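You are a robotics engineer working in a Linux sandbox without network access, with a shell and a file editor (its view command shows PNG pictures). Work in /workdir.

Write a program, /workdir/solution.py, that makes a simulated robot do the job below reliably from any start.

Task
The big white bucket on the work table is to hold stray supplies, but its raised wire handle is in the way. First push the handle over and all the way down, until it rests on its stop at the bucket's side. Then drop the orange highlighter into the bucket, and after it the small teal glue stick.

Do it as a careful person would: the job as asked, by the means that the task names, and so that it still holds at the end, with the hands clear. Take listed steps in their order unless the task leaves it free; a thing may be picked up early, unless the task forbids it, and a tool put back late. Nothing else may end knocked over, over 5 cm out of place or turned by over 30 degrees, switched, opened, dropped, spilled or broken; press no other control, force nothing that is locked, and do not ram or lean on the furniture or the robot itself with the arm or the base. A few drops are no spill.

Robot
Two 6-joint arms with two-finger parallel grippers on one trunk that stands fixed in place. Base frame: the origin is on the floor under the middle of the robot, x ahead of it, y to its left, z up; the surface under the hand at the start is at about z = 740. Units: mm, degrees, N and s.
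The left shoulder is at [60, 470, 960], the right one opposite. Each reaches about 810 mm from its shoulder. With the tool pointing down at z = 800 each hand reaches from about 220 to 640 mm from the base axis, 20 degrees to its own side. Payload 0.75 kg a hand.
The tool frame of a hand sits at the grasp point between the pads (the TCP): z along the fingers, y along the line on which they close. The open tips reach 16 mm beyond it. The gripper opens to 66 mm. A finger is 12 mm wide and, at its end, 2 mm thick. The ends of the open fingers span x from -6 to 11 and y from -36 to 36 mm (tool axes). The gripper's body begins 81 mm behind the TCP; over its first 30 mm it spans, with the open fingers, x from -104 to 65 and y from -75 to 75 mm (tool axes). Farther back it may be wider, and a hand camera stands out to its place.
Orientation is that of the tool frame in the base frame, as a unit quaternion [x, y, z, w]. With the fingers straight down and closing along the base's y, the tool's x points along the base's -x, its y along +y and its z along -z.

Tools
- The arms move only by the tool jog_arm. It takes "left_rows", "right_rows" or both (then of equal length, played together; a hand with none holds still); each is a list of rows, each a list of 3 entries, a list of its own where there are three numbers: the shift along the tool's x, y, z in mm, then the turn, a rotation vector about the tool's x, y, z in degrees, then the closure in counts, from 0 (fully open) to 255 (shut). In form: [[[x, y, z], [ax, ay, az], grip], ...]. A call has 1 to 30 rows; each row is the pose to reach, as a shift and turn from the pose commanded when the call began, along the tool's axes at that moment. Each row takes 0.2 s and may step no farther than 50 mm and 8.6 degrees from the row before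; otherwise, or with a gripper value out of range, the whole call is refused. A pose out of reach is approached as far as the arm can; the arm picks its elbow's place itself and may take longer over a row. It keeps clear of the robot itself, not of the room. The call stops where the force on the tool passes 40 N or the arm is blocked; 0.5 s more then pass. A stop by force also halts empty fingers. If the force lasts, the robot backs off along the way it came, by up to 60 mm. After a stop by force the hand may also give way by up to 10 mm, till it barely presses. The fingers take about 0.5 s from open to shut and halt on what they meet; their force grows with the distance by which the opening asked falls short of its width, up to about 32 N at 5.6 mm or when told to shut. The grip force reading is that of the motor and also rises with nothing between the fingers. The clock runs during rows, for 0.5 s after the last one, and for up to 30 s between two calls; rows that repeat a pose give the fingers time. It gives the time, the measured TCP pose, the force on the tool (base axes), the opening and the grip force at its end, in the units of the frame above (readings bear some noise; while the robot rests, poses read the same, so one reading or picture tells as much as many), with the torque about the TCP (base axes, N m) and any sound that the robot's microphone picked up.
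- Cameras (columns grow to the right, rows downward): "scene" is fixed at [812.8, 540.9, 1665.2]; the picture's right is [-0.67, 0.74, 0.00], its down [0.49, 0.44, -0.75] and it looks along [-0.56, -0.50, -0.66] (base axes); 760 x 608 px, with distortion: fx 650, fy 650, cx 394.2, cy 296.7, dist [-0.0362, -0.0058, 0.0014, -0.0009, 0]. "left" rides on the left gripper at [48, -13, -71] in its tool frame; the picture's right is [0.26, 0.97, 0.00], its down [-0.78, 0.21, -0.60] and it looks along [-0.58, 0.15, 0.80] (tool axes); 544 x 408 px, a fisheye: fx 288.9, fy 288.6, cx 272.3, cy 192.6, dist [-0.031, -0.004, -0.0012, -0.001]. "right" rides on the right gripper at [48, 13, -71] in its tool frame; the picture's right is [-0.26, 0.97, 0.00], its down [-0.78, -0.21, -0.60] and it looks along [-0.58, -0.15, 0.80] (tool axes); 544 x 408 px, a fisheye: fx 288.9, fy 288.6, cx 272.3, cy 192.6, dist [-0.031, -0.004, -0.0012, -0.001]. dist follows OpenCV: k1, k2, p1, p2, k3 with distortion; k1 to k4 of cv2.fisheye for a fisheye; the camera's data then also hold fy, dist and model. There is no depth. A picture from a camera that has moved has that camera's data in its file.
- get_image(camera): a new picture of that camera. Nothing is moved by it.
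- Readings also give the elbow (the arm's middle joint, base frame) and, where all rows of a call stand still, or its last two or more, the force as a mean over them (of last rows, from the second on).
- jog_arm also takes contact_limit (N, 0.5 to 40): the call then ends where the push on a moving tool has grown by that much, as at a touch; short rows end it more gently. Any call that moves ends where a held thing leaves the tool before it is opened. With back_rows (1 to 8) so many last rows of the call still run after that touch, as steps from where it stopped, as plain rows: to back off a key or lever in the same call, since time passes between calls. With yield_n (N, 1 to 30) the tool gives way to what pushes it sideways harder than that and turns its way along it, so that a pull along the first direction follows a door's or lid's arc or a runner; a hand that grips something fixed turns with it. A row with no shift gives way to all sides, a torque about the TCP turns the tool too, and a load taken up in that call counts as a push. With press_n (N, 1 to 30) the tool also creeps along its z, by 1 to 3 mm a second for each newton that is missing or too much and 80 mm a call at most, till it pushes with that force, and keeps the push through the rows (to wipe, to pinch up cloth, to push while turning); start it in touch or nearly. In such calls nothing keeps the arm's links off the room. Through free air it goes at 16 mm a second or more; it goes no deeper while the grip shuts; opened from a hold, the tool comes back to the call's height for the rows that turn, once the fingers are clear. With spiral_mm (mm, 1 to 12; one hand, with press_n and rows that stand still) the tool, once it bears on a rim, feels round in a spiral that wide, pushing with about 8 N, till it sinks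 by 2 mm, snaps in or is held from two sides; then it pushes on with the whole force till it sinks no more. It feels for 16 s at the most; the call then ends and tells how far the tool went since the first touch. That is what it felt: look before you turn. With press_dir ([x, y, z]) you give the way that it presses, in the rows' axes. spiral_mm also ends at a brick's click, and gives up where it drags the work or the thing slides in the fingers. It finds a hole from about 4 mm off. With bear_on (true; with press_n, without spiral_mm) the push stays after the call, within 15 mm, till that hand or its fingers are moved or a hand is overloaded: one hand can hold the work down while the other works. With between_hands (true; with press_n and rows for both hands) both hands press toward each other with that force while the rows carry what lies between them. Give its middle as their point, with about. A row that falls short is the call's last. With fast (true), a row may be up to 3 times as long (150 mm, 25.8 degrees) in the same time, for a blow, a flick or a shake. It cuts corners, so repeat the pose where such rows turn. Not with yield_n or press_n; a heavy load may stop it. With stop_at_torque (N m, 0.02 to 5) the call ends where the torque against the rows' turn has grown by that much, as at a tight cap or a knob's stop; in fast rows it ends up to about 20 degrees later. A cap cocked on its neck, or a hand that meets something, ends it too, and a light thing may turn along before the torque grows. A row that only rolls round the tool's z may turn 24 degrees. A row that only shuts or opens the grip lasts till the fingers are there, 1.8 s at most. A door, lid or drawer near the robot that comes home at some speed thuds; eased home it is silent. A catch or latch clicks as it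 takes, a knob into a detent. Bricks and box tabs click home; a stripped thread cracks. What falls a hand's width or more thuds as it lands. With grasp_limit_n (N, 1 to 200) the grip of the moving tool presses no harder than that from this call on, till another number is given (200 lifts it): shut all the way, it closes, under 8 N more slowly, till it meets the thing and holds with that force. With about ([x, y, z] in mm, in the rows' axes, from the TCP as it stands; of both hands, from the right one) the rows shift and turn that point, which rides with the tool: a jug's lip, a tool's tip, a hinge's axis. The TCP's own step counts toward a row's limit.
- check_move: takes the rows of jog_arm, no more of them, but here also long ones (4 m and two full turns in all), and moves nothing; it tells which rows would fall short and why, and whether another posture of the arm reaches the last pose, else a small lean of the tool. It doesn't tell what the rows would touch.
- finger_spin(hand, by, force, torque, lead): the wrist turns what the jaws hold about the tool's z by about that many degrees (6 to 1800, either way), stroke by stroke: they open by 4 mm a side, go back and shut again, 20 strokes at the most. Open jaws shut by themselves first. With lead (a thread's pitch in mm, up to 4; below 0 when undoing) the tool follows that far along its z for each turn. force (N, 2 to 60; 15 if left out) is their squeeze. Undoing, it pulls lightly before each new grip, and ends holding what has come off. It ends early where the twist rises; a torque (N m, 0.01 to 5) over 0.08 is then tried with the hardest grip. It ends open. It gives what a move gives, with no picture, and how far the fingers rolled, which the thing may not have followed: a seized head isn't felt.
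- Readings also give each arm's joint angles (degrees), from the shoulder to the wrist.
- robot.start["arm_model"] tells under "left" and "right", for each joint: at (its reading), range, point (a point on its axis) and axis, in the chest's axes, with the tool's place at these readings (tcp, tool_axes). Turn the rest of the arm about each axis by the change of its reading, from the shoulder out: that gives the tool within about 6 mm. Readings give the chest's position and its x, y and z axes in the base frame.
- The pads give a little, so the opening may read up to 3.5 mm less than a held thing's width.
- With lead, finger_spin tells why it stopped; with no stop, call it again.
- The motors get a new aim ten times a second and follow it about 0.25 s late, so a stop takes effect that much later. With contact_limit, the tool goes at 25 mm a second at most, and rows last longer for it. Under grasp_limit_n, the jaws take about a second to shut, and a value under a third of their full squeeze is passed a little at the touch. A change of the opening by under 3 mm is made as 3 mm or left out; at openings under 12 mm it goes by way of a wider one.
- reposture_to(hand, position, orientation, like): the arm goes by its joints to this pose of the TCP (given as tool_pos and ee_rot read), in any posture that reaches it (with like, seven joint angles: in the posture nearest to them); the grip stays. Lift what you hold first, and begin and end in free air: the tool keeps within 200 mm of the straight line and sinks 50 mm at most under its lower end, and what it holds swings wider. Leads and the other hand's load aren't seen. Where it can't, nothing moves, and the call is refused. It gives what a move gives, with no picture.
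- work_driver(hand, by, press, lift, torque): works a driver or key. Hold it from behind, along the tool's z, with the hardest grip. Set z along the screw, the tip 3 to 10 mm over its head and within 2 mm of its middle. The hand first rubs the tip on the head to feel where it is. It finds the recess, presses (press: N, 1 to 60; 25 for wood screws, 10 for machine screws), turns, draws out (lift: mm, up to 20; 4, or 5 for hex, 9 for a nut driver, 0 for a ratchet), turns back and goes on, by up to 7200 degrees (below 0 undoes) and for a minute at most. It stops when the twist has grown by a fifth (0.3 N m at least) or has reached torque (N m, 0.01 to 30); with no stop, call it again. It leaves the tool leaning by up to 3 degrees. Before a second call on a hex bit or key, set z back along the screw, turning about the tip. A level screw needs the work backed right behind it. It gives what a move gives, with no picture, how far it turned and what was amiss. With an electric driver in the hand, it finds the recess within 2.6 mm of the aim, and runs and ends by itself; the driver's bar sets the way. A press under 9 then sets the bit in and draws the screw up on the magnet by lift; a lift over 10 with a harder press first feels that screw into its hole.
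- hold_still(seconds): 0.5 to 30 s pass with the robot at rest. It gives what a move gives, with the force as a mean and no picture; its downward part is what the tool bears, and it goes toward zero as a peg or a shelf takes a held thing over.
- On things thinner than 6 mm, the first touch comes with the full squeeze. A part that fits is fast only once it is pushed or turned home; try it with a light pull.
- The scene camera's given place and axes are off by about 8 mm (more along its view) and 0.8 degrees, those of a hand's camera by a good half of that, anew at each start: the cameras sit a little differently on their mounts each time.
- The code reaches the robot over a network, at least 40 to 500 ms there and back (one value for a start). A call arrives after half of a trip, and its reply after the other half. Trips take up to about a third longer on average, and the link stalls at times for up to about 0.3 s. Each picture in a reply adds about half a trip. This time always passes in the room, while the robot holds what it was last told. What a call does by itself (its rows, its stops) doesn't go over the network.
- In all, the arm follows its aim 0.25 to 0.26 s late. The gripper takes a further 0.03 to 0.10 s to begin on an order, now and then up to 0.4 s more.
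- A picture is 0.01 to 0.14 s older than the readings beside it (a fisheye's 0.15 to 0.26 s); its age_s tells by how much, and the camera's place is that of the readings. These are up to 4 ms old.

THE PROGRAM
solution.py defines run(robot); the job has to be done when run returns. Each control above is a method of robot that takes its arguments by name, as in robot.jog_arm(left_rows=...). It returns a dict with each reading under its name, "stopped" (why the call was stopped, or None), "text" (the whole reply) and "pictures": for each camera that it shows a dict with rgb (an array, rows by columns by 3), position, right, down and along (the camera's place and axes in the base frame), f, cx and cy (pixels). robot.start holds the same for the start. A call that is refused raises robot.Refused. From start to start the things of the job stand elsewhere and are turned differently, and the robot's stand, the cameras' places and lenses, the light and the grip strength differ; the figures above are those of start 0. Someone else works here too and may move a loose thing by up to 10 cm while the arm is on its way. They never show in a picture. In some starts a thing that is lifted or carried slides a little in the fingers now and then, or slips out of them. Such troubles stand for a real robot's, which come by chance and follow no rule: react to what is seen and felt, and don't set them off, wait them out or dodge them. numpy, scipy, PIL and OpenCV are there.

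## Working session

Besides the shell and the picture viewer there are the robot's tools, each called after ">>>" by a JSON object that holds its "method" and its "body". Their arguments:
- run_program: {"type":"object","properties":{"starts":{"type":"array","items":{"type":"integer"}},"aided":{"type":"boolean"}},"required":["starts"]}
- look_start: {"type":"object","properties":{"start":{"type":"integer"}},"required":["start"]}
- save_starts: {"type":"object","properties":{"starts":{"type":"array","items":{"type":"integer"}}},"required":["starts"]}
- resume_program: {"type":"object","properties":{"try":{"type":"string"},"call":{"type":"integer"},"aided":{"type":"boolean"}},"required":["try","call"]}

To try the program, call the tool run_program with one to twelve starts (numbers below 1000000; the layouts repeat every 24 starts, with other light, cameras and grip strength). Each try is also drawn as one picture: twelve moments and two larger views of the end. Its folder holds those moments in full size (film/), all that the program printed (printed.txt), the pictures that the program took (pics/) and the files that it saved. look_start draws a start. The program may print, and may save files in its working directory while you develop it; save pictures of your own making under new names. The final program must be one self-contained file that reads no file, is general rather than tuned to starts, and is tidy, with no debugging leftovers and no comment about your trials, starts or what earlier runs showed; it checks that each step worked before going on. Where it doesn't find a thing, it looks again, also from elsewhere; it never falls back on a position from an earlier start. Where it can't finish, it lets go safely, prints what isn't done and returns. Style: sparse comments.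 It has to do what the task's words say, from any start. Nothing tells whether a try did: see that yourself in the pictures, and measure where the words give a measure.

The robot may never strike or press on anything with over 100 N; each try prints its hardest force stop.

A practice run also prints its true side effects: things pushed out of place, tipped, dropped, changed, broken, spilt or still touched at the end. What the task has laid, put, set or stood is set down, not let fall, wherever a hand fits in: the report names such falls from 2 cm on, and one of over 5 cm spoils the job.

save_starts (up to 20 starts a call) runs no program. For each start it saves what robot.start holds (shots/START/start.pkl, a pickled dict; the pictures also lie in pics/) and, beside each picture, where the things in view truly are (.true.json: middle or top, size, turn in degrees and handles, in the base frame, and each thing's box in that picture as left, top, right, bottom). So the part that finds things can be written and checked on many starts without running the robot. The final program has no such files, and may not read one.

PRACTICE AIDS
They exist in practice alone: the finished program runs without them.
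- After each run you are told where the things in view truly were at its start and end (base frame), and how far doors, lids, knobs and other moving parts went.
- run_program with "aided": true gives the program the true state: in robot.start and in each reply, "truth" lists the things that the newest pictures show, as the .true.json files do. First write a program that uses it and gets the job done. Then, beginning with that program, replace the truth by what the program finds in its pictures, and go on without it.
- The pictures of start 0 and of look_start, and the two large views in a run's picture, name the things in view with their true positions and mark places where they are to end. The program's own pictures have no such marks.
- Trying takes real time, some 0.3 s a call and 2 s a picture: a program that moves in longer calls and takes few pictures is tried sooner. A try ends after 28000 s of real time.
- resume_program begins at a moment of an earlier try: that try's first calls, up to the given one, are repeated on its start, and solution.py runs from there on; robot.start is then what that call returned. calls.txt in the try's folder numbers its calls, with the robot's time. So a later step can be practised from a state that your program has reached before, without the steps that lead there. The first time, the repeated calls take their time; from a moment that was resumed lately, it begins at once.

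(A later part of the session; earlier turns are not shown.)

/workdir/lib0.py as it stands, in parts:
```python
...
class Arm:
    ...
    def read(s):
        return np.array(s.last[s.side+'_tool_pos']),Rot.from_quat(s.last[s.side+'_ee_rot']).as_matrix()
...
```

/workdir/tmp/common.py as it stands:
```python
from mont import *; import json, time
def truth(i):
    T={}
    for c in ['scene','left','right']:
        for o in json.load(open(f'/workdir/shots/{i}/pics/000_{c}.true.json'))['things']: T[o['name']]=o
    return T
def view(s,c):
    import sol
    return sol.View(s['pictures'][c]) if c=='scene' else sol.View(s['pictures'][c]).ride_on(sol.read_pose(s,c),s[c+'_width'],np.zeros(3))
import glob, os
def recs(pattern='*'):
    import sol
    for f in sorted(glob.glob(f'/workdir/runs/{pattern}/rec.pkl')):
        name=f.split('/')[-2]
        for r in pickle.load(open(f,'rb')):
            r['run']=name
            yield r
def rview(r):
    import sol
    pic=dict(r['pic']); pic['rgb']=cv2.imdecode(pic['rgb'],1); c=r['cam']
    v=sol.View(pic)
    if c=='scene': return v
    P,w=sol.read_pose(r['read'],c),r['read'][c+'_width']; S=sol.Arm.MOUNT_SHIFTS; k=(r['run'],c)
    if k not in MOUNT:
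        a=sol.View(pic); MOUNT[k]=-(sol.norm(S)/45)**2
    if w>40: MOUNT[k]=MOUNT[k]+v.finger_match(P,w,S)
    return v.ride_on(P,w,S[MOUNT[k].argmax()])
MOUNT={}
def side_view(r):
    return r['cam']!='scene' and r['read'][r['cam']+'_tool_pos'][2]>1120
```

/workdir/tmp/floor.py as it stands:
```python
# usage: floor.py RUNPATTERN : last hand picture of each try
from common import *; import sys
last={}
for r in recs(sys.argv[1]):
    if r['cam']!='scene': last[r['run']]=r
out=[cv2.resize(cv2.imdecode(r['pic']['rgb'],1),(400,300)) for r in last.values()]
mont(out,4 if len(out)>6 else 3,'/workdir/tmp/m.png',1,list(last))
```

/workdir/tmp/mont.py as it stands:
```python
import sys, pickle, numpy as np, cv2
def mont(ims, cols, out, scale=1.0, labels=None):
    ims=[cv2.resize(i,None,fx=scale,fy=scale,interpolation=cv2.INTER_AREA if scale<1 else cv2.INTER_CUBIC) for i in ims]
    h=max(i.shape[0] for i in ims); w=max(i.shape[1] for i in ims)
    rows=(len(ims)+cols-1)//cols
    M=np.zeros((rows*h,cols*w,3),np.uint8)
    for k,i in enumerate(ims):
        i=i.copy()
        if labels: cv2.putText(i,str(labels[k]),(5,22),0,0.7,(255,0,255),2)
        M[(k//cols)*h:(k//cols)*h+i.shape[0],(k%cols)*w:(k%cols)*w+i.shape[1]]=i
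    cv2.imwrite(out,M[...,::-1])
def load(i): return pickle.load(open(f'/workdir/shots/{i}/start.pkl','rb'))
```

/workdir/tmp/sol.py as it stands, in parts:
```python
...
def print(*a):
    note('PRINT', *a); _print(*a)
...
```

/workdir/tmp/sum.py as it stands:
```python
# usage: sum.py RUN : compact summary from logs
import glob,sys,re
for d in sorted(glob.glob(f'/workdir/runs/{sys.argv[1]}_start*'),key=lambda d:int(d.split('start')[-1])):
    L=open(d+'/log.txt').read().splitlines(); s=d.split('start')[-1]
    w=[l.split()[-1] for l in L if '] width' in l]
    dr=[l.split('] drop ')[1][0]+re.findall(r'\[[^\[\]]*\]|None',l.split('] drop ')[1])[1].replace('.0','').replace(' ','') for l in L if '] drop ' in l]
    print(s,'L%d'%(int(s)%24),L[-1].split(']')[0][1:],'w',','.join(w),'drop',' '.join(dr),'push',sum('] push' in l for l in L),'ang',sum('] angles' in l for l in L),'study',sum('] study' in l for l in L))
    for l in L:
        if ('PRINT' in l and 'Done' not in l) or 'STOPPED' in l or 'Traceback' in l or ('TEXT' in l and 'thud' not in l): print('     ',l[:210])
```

>>> {"method": "run_program", "body": {"starts": [48,49,50,51,52,53,54,55,56,57,58,59], "aided": true}}

```text
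start 48: the program ran to its end; ended at 304 s after 159 calls; force stops 0; side effects: none; picture: runs/021_start48/film.png
truly, at the start (base frame, mm): lower bucket bail middle [494.0, -226.0, 1086.0], turned to 120.0 degrees (shut 0.0, open 120.0); highlighter middle [387.0, 173.0, 748.0], turned 169.0 degrees; gesso bucket middle [494.0, -226.0, 869.0], turned -145.0 degrees; glue stick middle [385.0, 270.0, 788.0], turned 166.0 degrees
truly, at the end (base frame, mm): lower bucket bail middle [430.0, -135.0, 894.0], turned to -0.0 degrees (shut 0.0, open 120.0); gesso bucket middle [494.0, -226.0, 869.0], turned -145.0 degrees; glue stick middle [482.0, -251.0, 757.0], turned -69.0 degrees
truly, parts that move: lower bucket bail turns from 0 (shut) to 120 (open) degrees: 120 at the start, -0 to 120 on the way, -0 at the end; softbox switch turns from -9 (shut) to 9 (open) degrees: 9 at the start, 9 to 9 on the way, 9 at the end
Looking again: the orange highlighter is not where it was seen
Done

start 49: the program ran to its end; ended at 162 s after 87 calls; force stops 0; side effects: none; picture: runs/021_start49/film.png
truly, at the start (base frame, mm): lower bucket bail middle [514.0, -304.0, 1086.0], turned to 120.0 degrees (shut 0.0, open 120.0); highlighter middle [367.0, -115.0, 748.0], turned 38.0 degrees; gesso bucket middle [514.0, -304.0, 869.0], turned -81.0 degrees; glue stick middle [436.0, 45.0, 788.0], turned 20.0 degrees; jar lid middle [580.0, 815.0, 1140.0], turned 0.0 degrees
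truly, at the end (base frame, mm): lower bucket bail middle [404.0, -319.0, 894.0], turned to -0.0 degrees (shut 0.0, open 120.0); highlighter middle [496.0, -336.0, 752.0], turned 12.0 degrees; gesso bucket middle [514.0, -303.0, 869.0], turned -81.0 degrees; glue stick middle [541.0, -301.0, 757.0], turned 76.0 degrees
truly, parts that move: lower bucket bail turns from 0 (shut) to 120 (open) degrees: 120 at the start, -0 to 120 on the way, -0 at the end; softbox switch turns from -9 (shut) to 9 (open) degrees: 9 at the start, 9 to 9 on the way, 9 at the end
Done

start 50: the program ran to its end; ended at 290 s after 144 calls; force stops 0; side effects: none; picture: runs/021_start50/film.png
truly, at the start (base frame, mm): lower bucket bail middle [537.0, -175.0, 1086.0], turned to 120.0 degrees (shut 0.0, open 120.0); highlighter middle [304.0, 123.0, 748.0], turned -21.0 degrees; gesso bucket middle [537.0, -175.0, 869.0], turned -155.0 degrees; glue stick middle [336.0, 251.0, 788.0], turned 27.0 degrees
truly, at the end (base frame, mm): lower bucket bail middle [490.0, -74.0, 894.0], turned to -0.0 degrees (shut 0.0, open 120.0); gesso bucket middle [537.0, -175.0, 869.0], turned -155.0 degrees; glue stick middle [572.0, -182.0, 757.0], turned 59.0 degrees
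truly, parts that move: lower bucket bail turns from 0 (shut) to 120 (open) degrees: 120 at the start, -0 to 120 on the way, -0 at the end
Looking again: the orange highlighter is not where it was seen
Done

start 51: the program ran to its end; ended at 199 s after 97 calls; force stops 0; side effects: none; picture: runs/021_start51/film.png
truly, at the start (base frame, mm): lower bucket bail middle [418.0, -146.0, 1086.0], turned to 120.0 degrees (shut 0.0, open 120.0); highlighter middle [265.0, 173.0, 748.0], turned -133.0 degrees; gesso bucket middle [418.0, -146.0, 869.0], turned -171.0 degrees; glue stick middle [338.0, 309.0, 788.0], turned -171.0 degrees; small spray bottle trigger middle [630.0, 424.0, 920.0], turned to -0.0 degrees (shut 0.0, open 20.0); varnish pot lid middle [495.0, 360.0, 789.0], turned -90.0 degrees; sponge middle [485.0, 470.0, 756.0]
truly, at the end (base frame, mm): lower bucket bail middle [401.0, -36.0, 894.0], turned to -0.0 degrees (shut 0.0, open 120.0); gesso bucket middle [418.0, -146.0, 869.0], turned -171.0 degrees; glue stick middle [384.0, -144.0, 757.0], turned -40.0 degrees; varnish pot lid middle [495.0, 360.0, 789.0], turned -90.0 degrees
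truly, parts that move: lower bucket bail turns from 0 (shut) to 120 (open) degrees: 120 at the start, -0 to 120 on the way, -0 at the end; small spray bottle trigger turns from 0 (shut) to 20 (open) degrees: -0 at the start, -0 to -0 on the way, -0 at the end
Done

start 52: the program ran to its end; ended at 226 s after 116 calls; force stops 0; side effects: none; picture: runs/021_start52/film.png
truly, at the start (base frame, mm): lower bucket bail middle [456.0, -195.0, 1086.0], turned to 120.0 degrees (shut 0.0, open 120.0); highlighter middle [296.0, 211.0, 748.0], turned -79.0 degrees; gesso bucket middle [456.0, -195.0, 869.0], turned 115.0 degrees; glue stick middle [354.0, 87.0, 788.0], turned -147.0 degrees
truly, at the end (base frame, mm): lower bucket bail middle [635.0, -137.0, 894.0], turned to -0.0 degrees (shut 0.0, open 120.0); highlighter middle [536.0, -127.0, 752.0], turned 180.0 degrees; gesso bucket middle [535.0, -187.0, 869.0], turned 117.0 degrees
truly, parts that move: lower bucket bail turns from 0 (shut) to 120 (open) degrees: 120 at the start, -0 to 120 on the way, -0 at the end; softbox switch turns from -9 (shut) to 9 (open) degrees: 9 at the start, 9 to 9 on the way, 9 at the end; small spray bottle trigger turns from 0 (shut) to 20 (open) degrees: -0 at the start, -0 to -0 on the way, -0 at the end
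Looking again: the bucket has moved
Done

start 53: the program ran to its end; ended at 190 s after 91 calls; force stops 0; side effects: none; picture: runs/021_start53/film.png
truly, at the start (base frame, mm): lower bucket bail middle [477.0, -131.0, 1086.0], turned to 120.0 degrees (shut 0.0, open 120.0); highlighter middle [315.0, 105.0, 748.0], turned 127.0 degrees; gesso bucket middle [477.0, -131.0, 869.0], turned -59.0 degrees; glue stick middle [315.0, 364.0, 788.0], turned -61.0 degrees; small spray bottle trigger middle [630.0, 474.0, 920.0], turned to -0.0 degrees (shut 0.0, open 20.0); varnish pot lid middle [495.0, 410.0, 789.0], turned -90.0 degrees
truly, at the end (base frame, mm): lower bucket bail middle [382.0, -188.0, 894.0], turned to -0.0 degrees (shut 0.0, open 120.0); gesso bucket middle [477.0, -131.0, 869.0], turned -59.0 degrees; glue stick middle [464.0, -194.0, 757.0], turned 80.0 degrees; small spray bottle trigger middle [630.0, 474.0, 920.0], turned to -0.0 degrees (shut 0.0, open 20.0); varnish pot lid middle [495.0, 410.0, 789.0], turned -90.0 degrees; gesso pot lid middle [460.0, 308.0, 789.0], turned -90.0 degrees; sponge middle [485.0, 520.0, 756.0]
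truly, parts that move: lower bucket bail turns from 0 (shut) to 120 (open) degrees: 120 at the start, -0 to 120 on the way, -0 at the end; small spray bottle trigger turns from 0 (shut) to 20 (open) degrees: -0 at the start, -0 to -0 on the way, -0 at the end; softbox switch turns from -9 (shut) to 9 (open) degrees: 9 at the start, 9 to 9 on the way, 9 at the end
Done

start 54: the program ran to its end; ended at 266 s after 130 calls; force stops 0; side effects: none; picture: runs/021_start54/film.png
truly, at the start (base frame, mm): lower bucket bail middle [444.0, -203.0, 1086.0], turned to 120.0 degrees (shut 0.0, open 120.0); highlighter middle [377.0, 120.0, 748.0], turned 66.0 degrees; gesso bucket middle [444.0, -203.0, 869.0], turned -124.0 degrees; glue stick middle [326.0, 250.0, 788.0], turned -51.0 degrees; small spray bottle trigger middle [630.0, 424.0, 920.0], turned to -0.0 degrees (shut 0.0, open 20.0)
truly, at the end (base frame, mm): lower bucket bail middle [353.0, -142.0, 894.0], turned to -0.0 degrees (shut 0.0, open 120.0); highlighter middle [386.0, -180.0, 752.0], turned 69.0 degrees; gesso bucket middle [445.0, -204.0, 869.0], turned -124.0 degrees; glue stick middle [418.0, -251.0, 757.0], turned 34.0 degrees; small spray bottle trigger middle [630.0, 424.0, 920.0], turned to -0.0 degrees (shut 0.0, open 20.0); varnish pot lid middle [495.0, 360.0, 789.0], turned -90.0 degrees
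truly, parts that move: lower bucket bail turns from 0 (shut) to 120 (open) degrees: 120 at the start, -0 to 120 on the way, -0 at the end; small spray bottle trigger turns from 0 (shut) to 20 (open) degrees: -0 at the start, -0 to -0 on the way, -0 at the end; softbox switch turns from -9 (shut) to 9 (open) degrees: 9 at the start, 9 to 9 on the way, 9 at the end
Done

start 55: the program ran to its end; ended at 222 s after 97 calls; force stops 0; side effects: none; picture: runs/021_start55/film.png
truly, at the start (base frame, mm): lower bucket bail middle [462.0, -109.0, 1086.0], turned to 120.0 degrees (shut 0.0, open 120.0); highlighter middle [289.0, 159.0, 748.0], turned 14.0 degrees; gesso bucket middle [462.0, -109.0, 869.0], turned 130.0 degrees; glue stick middle [220.0, 245.0, 788.0], turned -80.0 degrees
truly, at the end (base frame, mm): lower bucket bail middle [547.0, -38.0, 894.0], turned to -0.0 degrees (shut 0.0, open 120.0); highlighter middle [436.0, -169.0, 752.0], turned -23.0 degrees; gesso bucket middle [461.0, -109.0, 869.0], turned 130.0 degrees; glue stick middle [428.0, -141.0, 757.0], turned 67.0 degrees; gesso pot middle [460.0, 358.0, 766.0], turned -90.0 degrees; wide brush middle [574.0, 328.0, 855.0], turned -130.0 degrees
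truly, parts that move: lower bucket bail turns from 0 (shut) to 120 (open) degrees: 120 at the start, -0 to 120 on the way, -0 at the end; softbox switch turns from -9 (shut) to 9 (open) degrees: 9 at the start, 9 to 9 on the way, 9 at the end
Done

start 56: the program ran to its end; ended at 231 s after 131 calls; force stops 0; side effects: none; picture: runs/021_start56/film.png
truly, at the start (base frame, mm): lower bucket bail middle [535.0, -206.0, 1086.0], turned to 120.0 degrees (shut 0.0, open 120.0); highlighter middle [375.0, 60.0, 748.0], turned 121.0 degrees; gesso bucket middle [535.0, -206.0, 869.0], turned 158.0 degrees; glue stick middle [450.0, 203.0, 788.0], turned -175.0 degrees
truly, at the end (base frame, mm): lower bucket bail middle [576.0, -103.0, 894.0], turned to -0.0 degrees (shut 0.0, open 120.0); gesso bucket middle [535.0, -207.0, 869.0], turned 158.0 degrees; glue stick middle [559.0, -200.0, 757.0], turned -100.0 degrees
truly, parts that move: lower bucket bail turns from 0 (shut) to 120 (open) degrees: 120 at the start, -0 to 120 on the way, -0 at the end; softbox switch turns from -9 (shut) to 9 (open) degrees: 9 at the start, 9 to 9 on the way, 9 at the end
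Looking again: the orange highlighter is not where it was seen
Done

start 57: the program ran to its end; ended at 195 s after 109 calls; force stops 0; side effects: none; picture: runs/021_start57/film.png
truly, at the start (base frame, mm): lower bucket bail middle [485.0, -367.0, 1086.0], turned to 120.0 degrees (shut 0.0, open 120.0); highlighter middle [316.0, -105.0, 748.0], turned 106.0 degrees; gesso bucket middle [485.0, -367.0, 869.0], turned 134.0 degrees; glue stick middle [427.0, 129.0, 788.0], turned 54.0 degrees; jar lid middle [580.0, 715.0, 1140.0], turned 0.0 degrees; texture paste jar middle [580.0, 715.0, 1102.0], turned 0.0 degrees
truly, at the end (base frame, mm): lower bucket bail middle [565.0, -290.0, 894.0], turned to -0.0 degrees (shut 0.0, open 120.0); gesso bucket middle [485.0, -367.0, 869.0], turned 134.0 degrees; glue stick middle [545.0, -390.0, 757.0], turned -12.0 degrees
truly, parts that move: lower bucket bail turns from 0 (shut) to 120 (open) degrees: 120 at the start, -0 to 120 on the way, -0 at the end; softbox switch turns from -9 (shut) to 9 (open) degrees: 9 at the start, 9 to 9 on the way, 9 at the end
Done

start 58: the program ran to its end; ended at 241 s after 111 calls; force stops 0; side effects: none; picture: runs/021_start58/film.png
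truly, at the start (base frame, mm): lower bucket bail middle [511.0, -261.0, 1086.0], turned to 120.0 degrees (shut 0.0, open 120.0); highlighter middle [289.0, 48.0, 748.0], turned -8.0 degrees; gesso bucket middle [511.0, -261.0, 869.0], turned 82.0 degrees; glue stick middle [388.0, 218.0, 788.0], turned -170.0 degrees; jar lid middle [530.0, 815.0, 1140.0], turned 0.0 degrees; texture paste jar middle [530.0, 815.0, 1102.0], turned 0.0 degrees; small spray bottle trigger middle [630.0, 374.0, 920.0], turned to -0.0 degrees (shut 0.0, open 20.0)
truly, at the end (base frame, mm): lower bucket bail middle [621.0, -275.0, 894.0], turned to -0.0 degrees (shut 0.0, open 120.0); gesso bucket middle [510.0, -260.0, 869.0], turned 82.0 degrees; glue stick middle [512.0, -260.0, 757.0], turned -161.0 degrees; jar lid middle [530.0, 815.0, 1140.0], turned 0.0 degrees; texture paste jar middle [530.0, 815.0, 1102.0], turned 0.0 degrees; small spray bottle trigger middle [630.0, 374.0, 920.0], turned to -0.0 degrees (shut 0.0, open 20.0)
truly, parts that move: lower bucket bail turns from 0 (shut) to 120 (open) degrees: 120 at the start, -0 to 120 on the way, -0 at the end; small spray bottle trigger turns from 0 (shut) to 20 (open) degrees: -0 at the start, -0 to -0 on the way, -0 at the end; softbox switch turns from -9 (shut) to 9 (open) degrees: 9 at the start, 9 to 9 on the way, 9 at the end
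Done

start 59: the program ran to its end; ended at 255 s after 123 calls; force stops 0; side effects: none; picture: runs/021_start59/film.png
truly, at the start (base frame, mm): lower bucket bail middle [575.0, -206.0, 1086.0], turned to 120.0 degrees (shut 0.0, open 120.0); highlighter middle [363.0, -22.0, 748.0], turned 87.0 degrees; gesso bucket middle [575.0, -206.0, 869.0], turned 82.0 degrees; glue stick middle [451.0, 272.0, 788.0], turned -87.0 degrees
truly, at the end (base frame, mm): lower bucket bail middle [685.0, -221.0, 894.0], turned to -0.0 degrees (shut 0.0, open 120.0); gesso bucket middle [575.0, -206.0, 869.0], turned 82.0 degrees; glue stick middle [509.0, -184.0, 756.0], turned -17.0 degrees
truly, parts that move: lower bucket bail turns from 0 (shut) to 120 (open) degrees: 120 at the start, -0 to 120 on the way, -0 at the end; softbox switch turns from -9 (shut) to 9 (open) degrees: 9 at the start, 9 to 9 on the way, 9 at the end
Done
```

```bash
cd /workdir/tmp && python sum.py 021 && python floor.py '021*'; cat > t36.py <<'EOF'
# list resight failures with the truth at that time
from common import *; import sys,re
for d in sorted(glob.glob(f'/workdir/runs/{sys.argv[1]}_start*')):
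    L=open(d+'/log.txt').read().splitlines(); R={r['n']:r for r in recs(d.split('/')[-1])}
    for i,l in enumerate(L):
        if 'resight' in l and l.endswith('None'):
            n=int(l[1:].split()[0]); name='highlighter' if 'orange' in l else 'glue stick'
            ns=sorted(R); k=ns.index(n)
            print(d.split('/')[-1],n,name,[R[m]['truth'][name]['centre'] for m in ns[max(k-1,0):k+2]])
EOF
python t36.py 021
```

```text
48 L0 159 304s w 15.5,14.6,23.2,23.6 drop r[-4,9,963] r[5,12,950] push 1 ang 1 study 2
      [60 119s] PRINT Looking again: the orange highlighter is not where it was seen
49 L1 87 162s w 14.5,23.2 drop r[-9,6,968] r[3,8,961] push 1 ang 1 study 2
50 L2 144 290s w 14.6,23.7,23.5 drop r[-15,20,961] r[-14,19,955] push 1 ang 1 study 2
      [36 67s] PRINT Looking again: the orange highlighter is not where it was seen
51 L3 97 199s w 14.6,23.2 drop l[5,31,1014] l[9,17,1032] push 1 ang 1 study 2
52 L4 116 226s w 14.8,15.8,21.8 drop r[11,-4,1028] r[9,-7,978] push 1 ang 1 study 2
      [72 146s] PRINT Looking again: the bucket has moved
53 L5 91 190s w 14.6,23.5 drop r[0,-12,964] l[-20,2,1047] push 1 ang 1 study 2
54 L6 130 266s w 14.6,23.6,23.5 drop r[0,-14,973] r[3,-9,945] push 1 ang 1 study 2
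55 L7 97 222s w 14.8,23.6 drop l[4,13,1058] l[0,12,1055] push 1 ang 1 study 2
56 L8 131 231s w 15.7,23.0,23.4 drop r[-28,-6,958] r[-5,7,950] push 1 ang 1 study 2
      [34 61s] PRINT Looking again: the orange highlighter is not where it was seen
57 L9 109 195s w 14.6,23.8,23.2 drop r[-11,1,961] r[-3,-1,941] push 1 ang 1 study 2
58 L10 111 241s w 14.6,23.3,23.2 drop r[2,-9,970] r[14,-6,956] push 1 ang 1 study 2
59 L11 123 254s w 14.9,23.8,23.8 drop r[4,6,986] r[9,8,974] push 1 ang 1 study 2
021_start48 60 highlighter [[319.0, 2.0, 749.0], [308.0, -60.0, 748.0], [308.0, -60.0, 748.0]]
021_start50 36 highlighter [[304.0, 123.0, 748.0], [334.0, 44.0, 748.0], [334.0, 44.0, 748.0]]
021_start56 34 highlighter [[375.0, 60.0, 748.0], [300.0, 118.0, 749.0], [300.0, 118.0, 749.0]]
```

View /workdir/tmp/m.png

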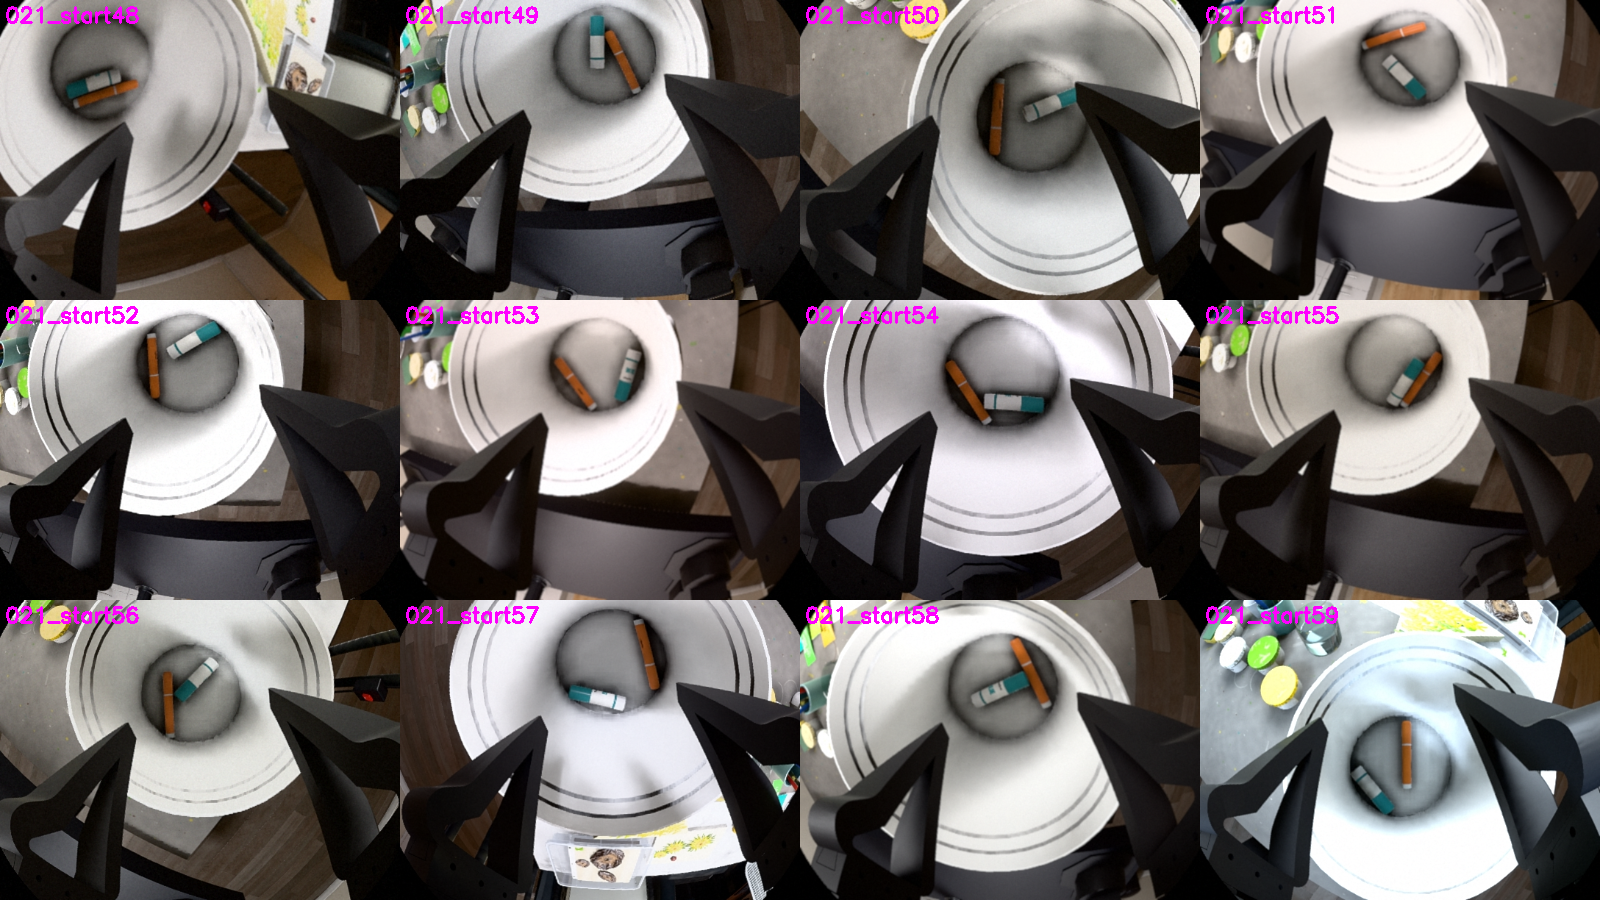

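>>> {"method": "run_program", "body": {"starts": [60,61,62,63,64,65,66,67,68,69,70,71], "aided": true}}

```text
start 60: the program ran to its end; ended at 212 s after 94 calls; force stops 0; side effects: none; picture: runs/022_start60/film.png
truly, at the start (base frame, mm): lower bucket bail middle [449.0, -88.0, 1086.0], turned to 120.0 degrees (shut 0.0, open 120.0); highlighter middle [372.0, 160.0, 748.0], turned -59.0 degrees; gesso bucket middle [449.0, -88.0, 869.0], turned -23.0 degrees; glue stick middle [209.0, 269.0, 788.0], turned -16.0 degrees; small spray bottle trigger middle [630.0, 524.0, 920.0], turned to -0.0 degrees (shut 0.0, open 20.0); varnish pot lid middle [495.0, 460.0, 789.0], turned -90.0 degrees; gesso pot lid middle [460.0, 358.0, 789.0], turned -90.0 degrees; wide brush middle [574.0, 328.0, 855.0], turned -130.0 degrees; varnish pot middle [495.0, 460.0, 766.0], turned -90.0 degrees; gesso pot middle [460.0, 358.0, 766.0], turned -90.0 degrees
truly, at the end (base frame, mm): lower bucket bail middle [406.0, -190.0, 894.0], turned to -0.0 degrees (shut 0.0, open 120.0); highlighter middle [414.0, -106.0, 752.0], turned -59.0 degrees; gesso bucket middle [449.0, -88.0, 869.0], turned -23.0 degrees; glue stick middle [452.0, -74.0, 757.0], turned 31.0 degrees; small spray bottle trigger middle [630.0, 524.0, 920.0], turned to -0.0 degrees (shut 0.0, open 20.0); gesso pot lid middle [460.0, 358.0, 789.0], turned -90.0 degrees; varnish pot lid middle [495.0, 460.0, 789.0], turned -90.0 degrees; wide brush middle [574.0, 328.0, 855.0], turned -130.0 degrees; gesso pot middle [460.0, 358.0, 766.0], turned -90.0 degrees; varnish pot middle [495.0, 460.0, 766.0], turned -90.0 degrees
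truly, parts that move: lower bucket bail turns from 0 (shut) to 120 (open) degrees: 120 at the start, -0 to 120 on the way, -0 at the end; small spray bottle trigger turns from 0 (shut) to 20 (open) degrees: -0 at the start, -0 to -0 on the way, -0 at the end; softbox switch turns from -9 (shut) to 9 (open) degrees: 9 at the start, 9 to 9 on the way, 9 at the end
Looking again: the bucket has moved
Done

start 61: the program ran to its end; ended at 230 s after 107 calls; force stops 0; side effects: none; picture: runs/022_start61/film.png
truly, at the start (base frame, mm): lower bucket bail middle [455.0, -189.0, 1086.0], turned to 120.0 degrees (shut 0.0, open 120.0); highlighter middle [277.0, 81.0, 748.0], turned 118.0 degrees; gesso bucket middle [455.0, -189.0, 869.0], turned 63.0 degrees; glue stick middle [434.0, 335.0, 788.0], turned -93.0 degrees
truly, at the end (base frame, mm): lower bucket bail middle [553.0, -240.0, 894.0], turned to -0.0 degrees (shut 0.0, open 120.0); gesso bucket middle [454.0, -189.0, 869.0], turned 63.0 degrees; glue stick middle [479.0, -192.0, 765.0], turned -120.0 degrees
truly, parts that move: lower bucket bail turns from 0 (shut) to 120 (open) degrees: 120 at the start, -0 to 120 on the way, -0 at the end; softbox switch turns from -9 (shut) to 9 (open) degrees: 9 at the start, 9 to 9 on the way, 9 at the end
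Done

start 62: the program ran to its end; ended at 204 s after 116 calls; force stops 0; side effects: none; picture: runs/022_start62/film.png
truly, at the start (base frame, mm): lower bucket bail middle [496.0, -316.0, 1086.0], turned to 120.0 degrees (shut 0.0, open 120.0); highlighter middle [386.0, -43.0, 748.0], turned 65.0 degrees; gesso bucket middle [496.0, -316.0, 869.0], turned 113.0 degrees; glue stick middle [367.0, 249.0, 788.0], turned -42.0 degrees; jar lid middle [580.0, 815.0, 1140.0], turned 0.0 degrees
truly, at the end (base frame, mm): lower bucket bail middle [598.0, -272.0, 894.0], turned to -0.0 degrees (shut 0.0, open 120.0); gesso bucket middle [496.0, -316.0, 869.0], turned 113.0 degrees; glue stick middle [501.0, -330.0, 757.0], turned -153.0 degrees
truly, parts that move: lower bucket bail turns from 0 (shut) to 120 (open) degrees: 120 at the start, -0 to 120 on the way, -0 at the end; softbox switch turns from -9 (shut) to 9 (open) degrees: 9 at the start, 9 to 9 on the way, 9 at the end
Done

start 63: the program ran to its end; ended at 171 s after 93 calls; force stops 0; side effects: none; picture: runs/022_start63/film.png
truly, at the start (base frame, mm): lower bucket bail middle [513.0, -142.0, 1086.0], turned to 120.0 degrees (shut 0.0, open 120.0); highlighter middle [244.0, 135.0, 748.0], turned 142.0 degrees; gesso bucket middle [513.0, -142.0, 869.0], turned -123.0 degrees; glue stick middle [381.0, 247.0, 788.0], turned 121.0 degrees; varnish pot lid middle [545.0, 410.0, 789.0], turned -90.0 degrees; small spray bottle trigger middle [680.0, 474.0, 920.0], turned to -0.0 degrees (shut 0.0, open 20.0)
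truly, at the end (base frame, mm): lower bucket bail middle [420.0, -80.0, 894.0], turned to -0.0 degrees (shut 0.0, open 120.0); gesso bucket middle [513.0, -141.0, 869.0], turned -123.0 degrees; glue stick middle [447.0, -161.0, 756.0], turned 17.0 degrees
truly, parts that move: lower bucket bail turns from 0 (shut) to 120 (open) degrees: 120 at the start, -0 to 120 on the way, -0 at the end; small spray bottle trigger turns from 0 (shut) to 20 (open) degrees: -0 at the start, -0 to -0 on the way, -0 at the end; softbox switch turns from -9 (shut) to 9 (open) degrees: 9 at the start, 9 to 9 on the way, 9 at the end
Done

start 64: the program ran to its end; ended at 167 s after 86 calls; force stops 0; side effects: none; picture: runs/022_start64/film.png
truly, at the start (base frame, mm): lower bucket bail middle [567.0, -295.0, 1086.0], turned to 120.0 degrees (shut 0.0, open 120.0); highlighter middle [268.0, 78.0, 748.0], turned 92.0 degrees; gesso bucket middle [567.0, -295.0, 869.0], turned 92.0 degrees; glue stick middle [332.0, 109.0, 788.0], turned -81.0 degrees; jar lid middle [580.0, 815.0, 1140.0], turned 0.0 degrees
truly, at the end (base frame, mm): lower bucket bail middle [678.0, -292.0, 894.0], turned to -0.0 degrees (shut 0.0, open 120.0); highlighter middle [570.0, -289.0, 752.0], turned 17.0 degrees; gesso bucket middle [567.0, -295.0, 869.0], turned 92.0 degrees; glue stick middle [517.0, -261.0, 757.0], turned 148.0 degrees
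truly, parts that move: lower bucket bail turns from 0 (shut) to 120 (open) degrees: 120 at the start, -0 to 120 on the way, -0 at the end; softbox switch turns from -9 (shut) to 9 (open) degrees: 9 at the start, 9 to 9 on the way, 9 at the end
Done

start 65: the program ran to its end; ended at 225 s after 90 calls; force stops 0; side effects: none; picture: runs/022_start65/film.png
truly, at the start (base frame, mm): lower bucket bail middle [565.0, -49.0, 1086.0], turned to 120.0 degrees (shut 0.0, open 120.0); highlighter middle [468.0, 166.0, 748.0], turned -49.0 degrees; gesso bucket middle [565.0, -49.0, 869.0], turned -83.0 degrees; glue stick middle [360.0, 341.0, 788.0], turned -79.0 degrees
truly, at the end (base frame, mm): lower bucket bail middle [453.0, -61.0, 894.0], turned to -0.0 degrees (shut 0.0, open 120.0); gesso bucket middle [564.0, -48.0, 869.0], turned -83.0 degrees; glue stick middle [516.0, -12.0, 791.0], turned -109.0 degrees
truly, parts that move: lower bucket bail turns from 0 (shut) to 120 (open) degrees: 120 at the start, -0 to 120 on the way, -0 at the end
Done

start 66: the program ran to its end; ended at 216 s after 113 calls; force stops 0; side effects: none; picture: runs/022_start66/film.png
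truly, at the start (base frame, mm): lower bucket bail middle [579.0, -166.0, 1086.0], turned to 120.0 degrees (shut 0.0, open 120.0); highlighter middle [322.0, 102.0, 748.0], turned 172.0 degrees; gesso bucket middle [579.0, -166.0, 869.0], turned 110.0 degrees; glue stick middle [485.0, 182.0, 788.0], turned -148.0 degrees
truly, at the end (base frame, mm): lower bucket bail middle [683.0, -129.0, 894.0], turned to -0.0 degrees (shut 0.0, open 120.0); gesso bucket middle [578.0, -167.0, 869.0], turned 110.0 degrees; glue stick middle [618.0, -210.0, 757.0], turned 117.0 degrees
truly, parts that move: lower bucket bail turns from 0 (shut) to 120 (open) degrees: 120 at the start, -0 to 120 on the way, -0 at the end
Done

start 67: the program ran to its end; ended at 228 s after 123 calls; force stops 0; side effects: none; picture: runs/022_start67/film.png
truly, at the start (base frame, mm): lower bucket bail middle [580.0, -154.0, 1086.0], turned to 120.0 degrees (shut 0.0, open 120.0); highlighter middle [411.0, 81.0, 748.0], turned -118.0 degrees; gesso bucket middle [580.0, -154.0, 869.0], turned 81.0 degrees; glue stick middle [343.0, 172.0, 788.0], turned 6.0 degrees
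truly, at the end (base frame, mm): lower bucket bail middle [689.0, -172.0, 894.0], turned to -0.0 degrees (shut 0.0, open 120.0); highlighter middle [544.0, -99.0, 752.0], turned -148.0 degrees; gesso bucket middle [579.0, -155.0, 869.0], turned 81.0 degrees; glue stick middle [638.0, -130.0, 756.0], turned 15.0 degrees
truly, parts that move: lower bucket bail turns from 0 (shut) to 120 (open) degrees: 120 at the start, -0 to 120 on the way, -0 at the end
Done

start 68: the program ran to its end; ended at 223 s after 107 calls; force stops 0; side effects: none; picture: runs/022_start68/film.png
truly, at the start (base frame, mm): lower bucket bail middle [497.0, -43.0, 1086.0], turned to 120.0 degrees (shut 0.0, open 120.0); highlighter middle [266.0, 158.0, 748.0], turned 178.0 degrees; gesso bucket middle [497.0, -43.0, 869.0], turned -124.0 degrees; glue stick middle [332.0, 362.0, 788.0], turned 128.0 degrees
truly, at the end (base frame, mm): lower bucket bail middle [404.0, 19.0, 894.0], turned to -0.0 degrees (shut 0.0, open 120.0); highlighter middle [548.0, -13.0, 752.0], turned 124.0 degrees; gesso bucket middle [497.0, -43.0, 869.0], turned -124.0 degrees; glue stick middle [505.0, -52.0, 757.0], turned -118.0 degrees; gesso pot lid middle [510.0, 408.0, 789.0], turned -90.0 degrees; varnish pot lid middle [545.0, 510.0, 789.0], turned -90.0 degrees
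truly, parts that move: lower bucket bail turns from 0 (shut) to 120 (open) degrees: 120 at the start, -0 to 120 on the way, -0 at the end
Looking again: the orange highlighter is not where it was seen
Done

start 69: the program ran to its end; ended at 162 s after 85 calls; force stops 0; side effects: none; picture: runs/022_start69/film.png
truly, at the start (base frame, mm): lower bucket bail middle [457.0, -58.0, 1086.0], turned to 120.0 degrees (shut 0.0, open 120.0); highlighter middle [281.0, 163.0, 748.0], turned 138.0 degrees; gesso bucket middle [457.0, -58.0, 869.0], turned -88.0 degrees; glue stick middle [436.0, 259.0, 788.0], turned 32.0 degrees; varnish pot lid middle [545.0, 410.0, 789.0], turned -90.0 degrees; small spray bottle trigger middle [680.0, 474.0, 920.0], turned to -0.0 degrees (shut 0.0, open 20.0)
truly, at the end (base frame, mm): lower bucket bail middle [345.0, -61.0, 894.0], turned to -0.0 degrees (shut 0.0, open 120.0); highlighter middle [487.0, -59.0, 752.0], turned 139.0 degrees; gesso bucket middle [457.0, -57.0, 869.0], turned -88.0 degrees; glue stick middle [456.0, -104.0, 757.0], turned 62.0 degrees
truly, parts that move: lower bucket bail turns from 0 (shut) to 120 (open) degrees: 120 at the start, -0 to 120 on the way, -0 at the end; small spray bottle trigger turns from 0 (shut) to 20 (open) degrees: -0 at the start, -0 to -0 on the way, -0 at the end
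Done

start 70: the program ran to its end; ended at 207 s after 100 calls; force stops 0; side effects: none; picture: runs/022_start70/film.png
truly, at the start (base frame, mm): lower bucket bail middle [394.0, -181.0, 1086.0], turned to 120.0 degrees (shut 0.0, open 120.0); highlighter middle [217.0, 58.0, 748.0], turned -67.0 degrees; gesso bucket middle [394.0, -181.0, 869.0], turned -78.0 degrees; glue stick middle [256.0, 251.0, 788.0], turned 114.0 degrees; small spray bottle trigger middle [630.0, 424.0, 920.0], turned to -0.0 degrees (shut 0.0, open 20.0)
truly, at the end (base frame, mm): lower bucket bail middle [286.0, -205.0, 894.0], turned to -0.0 degrees (shut 0.0, open 120.0); highlighter middle [389.0, -246.0, 752.0], turned -6.0 degrees; gesso bucket middle [395.0, -181.0, 869.0], turned -78.0 degrees; glue stick middle [405.0, -158.0, 757.0], turned -147.0 degrees; varnish pot lid middle [495.0, 360.0, 789.0], turned -90.0 degrees
truly, parts that move: lower bucket bail turns from 0 (shut) to 120 (open) degrees: 120 at the start, -0 to 120 on the way, -0 at the end; small spray bottle trigger turns from 0 (shut) to 20 (open) degrees: -0 at the start, -0 to -0 on the way, -0 at the end
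Done

start 71: the program ran to its end; ended at 202 s after 90 calls; force stops 0; side effects: none; picture: runs/022_start71/film.png
truly, at the start (base frame, mm): lower bucket bail middle [412.0, -155.0, 1086.0], turned to 120.0 degrees (shut 0.0, open 120.0); highlighter middle [243.0, 156.0, 748.0], turned 162.0 degrees; gesso bucket middle [412.0, -155.0, 869.0], turned -46.0 degrees; glue stick middle [275.0, 266.0, 788.0], turned -153.0 degrees; small spray bottle trigger middle [630.0, 424.0, 920.0], turned to -0.0 degrees (shut 0.0, open 20.0)
truly, at the end (base frame, mm): lower bucket bail middle [332.0, -233.0, 894.0], turned to -0.0 degrees (shut 0.0, open 120.0); highlighter middle [356.0, -188.0, 752.0], turned 120.0 degrees; gesso bucket middle [412.0, -155.0, 869.0], turned -46.0 degrees; glue stick middle [386.0, -192.0, 756.0], turned 25.0 degrees; small spray bottle trigger middle [630.0, 424.0, 920.0], turned to -0.0 degrees (shut 0.0, open 20.0); varnish pot lid middle [495.0, 360.0, 789.0], turned -90.0 degrees; sponge middle [485.0, 470.0, 756.0]
truly, parts that move: lower bucket bail turns from 0 (shut) to 120 (open) degrees: 120 at the start, -0 to 120 on the way, -0 at the end; small spray bottle trigger turns from 0 (shut) to 20 (open) degrees: -0 at the start, -0 to -0 on the way, -0 at the end
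Done
```

```bash
cd /workdir/tmp && python sum.py 022 && python floor.py '022*'; python t36.py 022; grep -v angles ../runs/022_start60/log.txt | cut -c1-200 | head -16
```

```text
60 L12 94 212s w 14.5,23.2 drop l[-11,-17,1057] l[-5,-14,1038] push 1 ang 1 study 2
      [78 174s] PRINT Looking again: the bucket has moved
61 L13 107 230s w 14.8,23.6,23.9 drop r[-7,-8,970] r[1,-4,950] push 1 ang 1 study 2
62 L14 116 204s w 14.8,23.5,23.5 drop r[-15,9,967] r[-1,10,951] push 1 ang 1 study 2
63 L15 93 171s w 14.4,23.0 drop r[0,0,982] l[-9,32,1034] push 1 ang 1 study 2
64 L16 86 166s w 14.5,23.5 drop r[4,16,1025] r[13,16,950] push 1 ang 1 study 2
65 L17 90 224s w 14.8,23.3 drop l[-2,-6,1077] l[3,-6,1040] push 1 ang 1 study 2
66 L18 113 216s w 14.4,23.2,23.2 drop r[11,7,1018] r[10,9,1009] push 1 ang 1 study 2
67 L19 123 228s w 14.6,23.2,23.2 drop r[-3,4,1014] r[3,-2,996] push 1 ang 3 study 2
68 L20 107 223s w 14.5,23.8 drop l[1,-3,1024] l[2,2,1017] push 1 ang 1 study 2
      [33 73s] PRINT Looking again: the orange highlighter is not where it was seen
69 L21 85 162s w 14.8,23.7 drop l[-18,-8,1027] l[-19,-7,1011] push 1 ang 1 study 2
70 L22 100 206s w 16.0,23.6 drop l[2,26,1061] l[8,15,1043] push 1 ang 1 study 2
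71 L23 90 202s w 14.6,23.6 drop l[4,19,1018] l[11,0,1043] push 1 ang 1 study 2
022_start68 33 highlighter [[266.0, 158.0, 748.0], [284.0, 217.0, 748.0], [284.0, 217.0, 748.0]]
[2 0s] study [457.28, -105.19, 0.0] 156.0 20 0.92 [0.61]
[5 8s] study [450.62, -97.81, 0.0] 154.0 54 0.87 [0.61, 0.64]
[5 8s] push left [450.62, -97.81, 0.0] 154.0 [429.37, -5.17, 1058.52] 44.9 [-55.39, 27.33, 76.8, 31.57, 19.02, -95.89]
[11 29s] track [(False, 0.63, [-1.0, -1.0, 0.0])]
[16 37s] track [(True, 0.36, [1.0, 56.0, 0.0]), (False, 0.64, [-1.0, -1.0, 0.0])]
[19 45s] track [(False, 0.64, [-2.0, -2.0, 0.0])]
[25 61s] track [(True, 0.58, [4.0, 5.0, 0.0]), (False, 0.5, [-1.0, 1.0, 0.0])]
[26 61s] track [(False, 0.52, [-1.0, 1.0, 0.0])]
[28 67s] found [395.1 154.8 748.5] ax 121 L m0.89 err [23.1 -5.2  0.5]
[32 76s] resight orange highlighter [370.7 160.2 748.5] ax 124 L m0.84 err [-1.3  0.2  0.5]
[32 76s] grasp left [304.28, 0.0, 0.0, -19.5] 131
[36 83s] resight orange highlighter [375.4 161.7 748.5] ax 125 L m0.91 err [3.4 1.7 0.5]
[37 85s] first [-0.76, 0.31, -0.8] [-1.68, -2.17, -1.9]
[37 85s] down [-0.76, 0.31, -0.8] [-1.68, -2.17, -1.9]
[39 86s] resight orange highlighter [377.5 161.  748.5] ax 125 L m0.94 err [5.5 1.  0.5]
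[39 86s] offset [-2.4, 1.94, 8.41]
```

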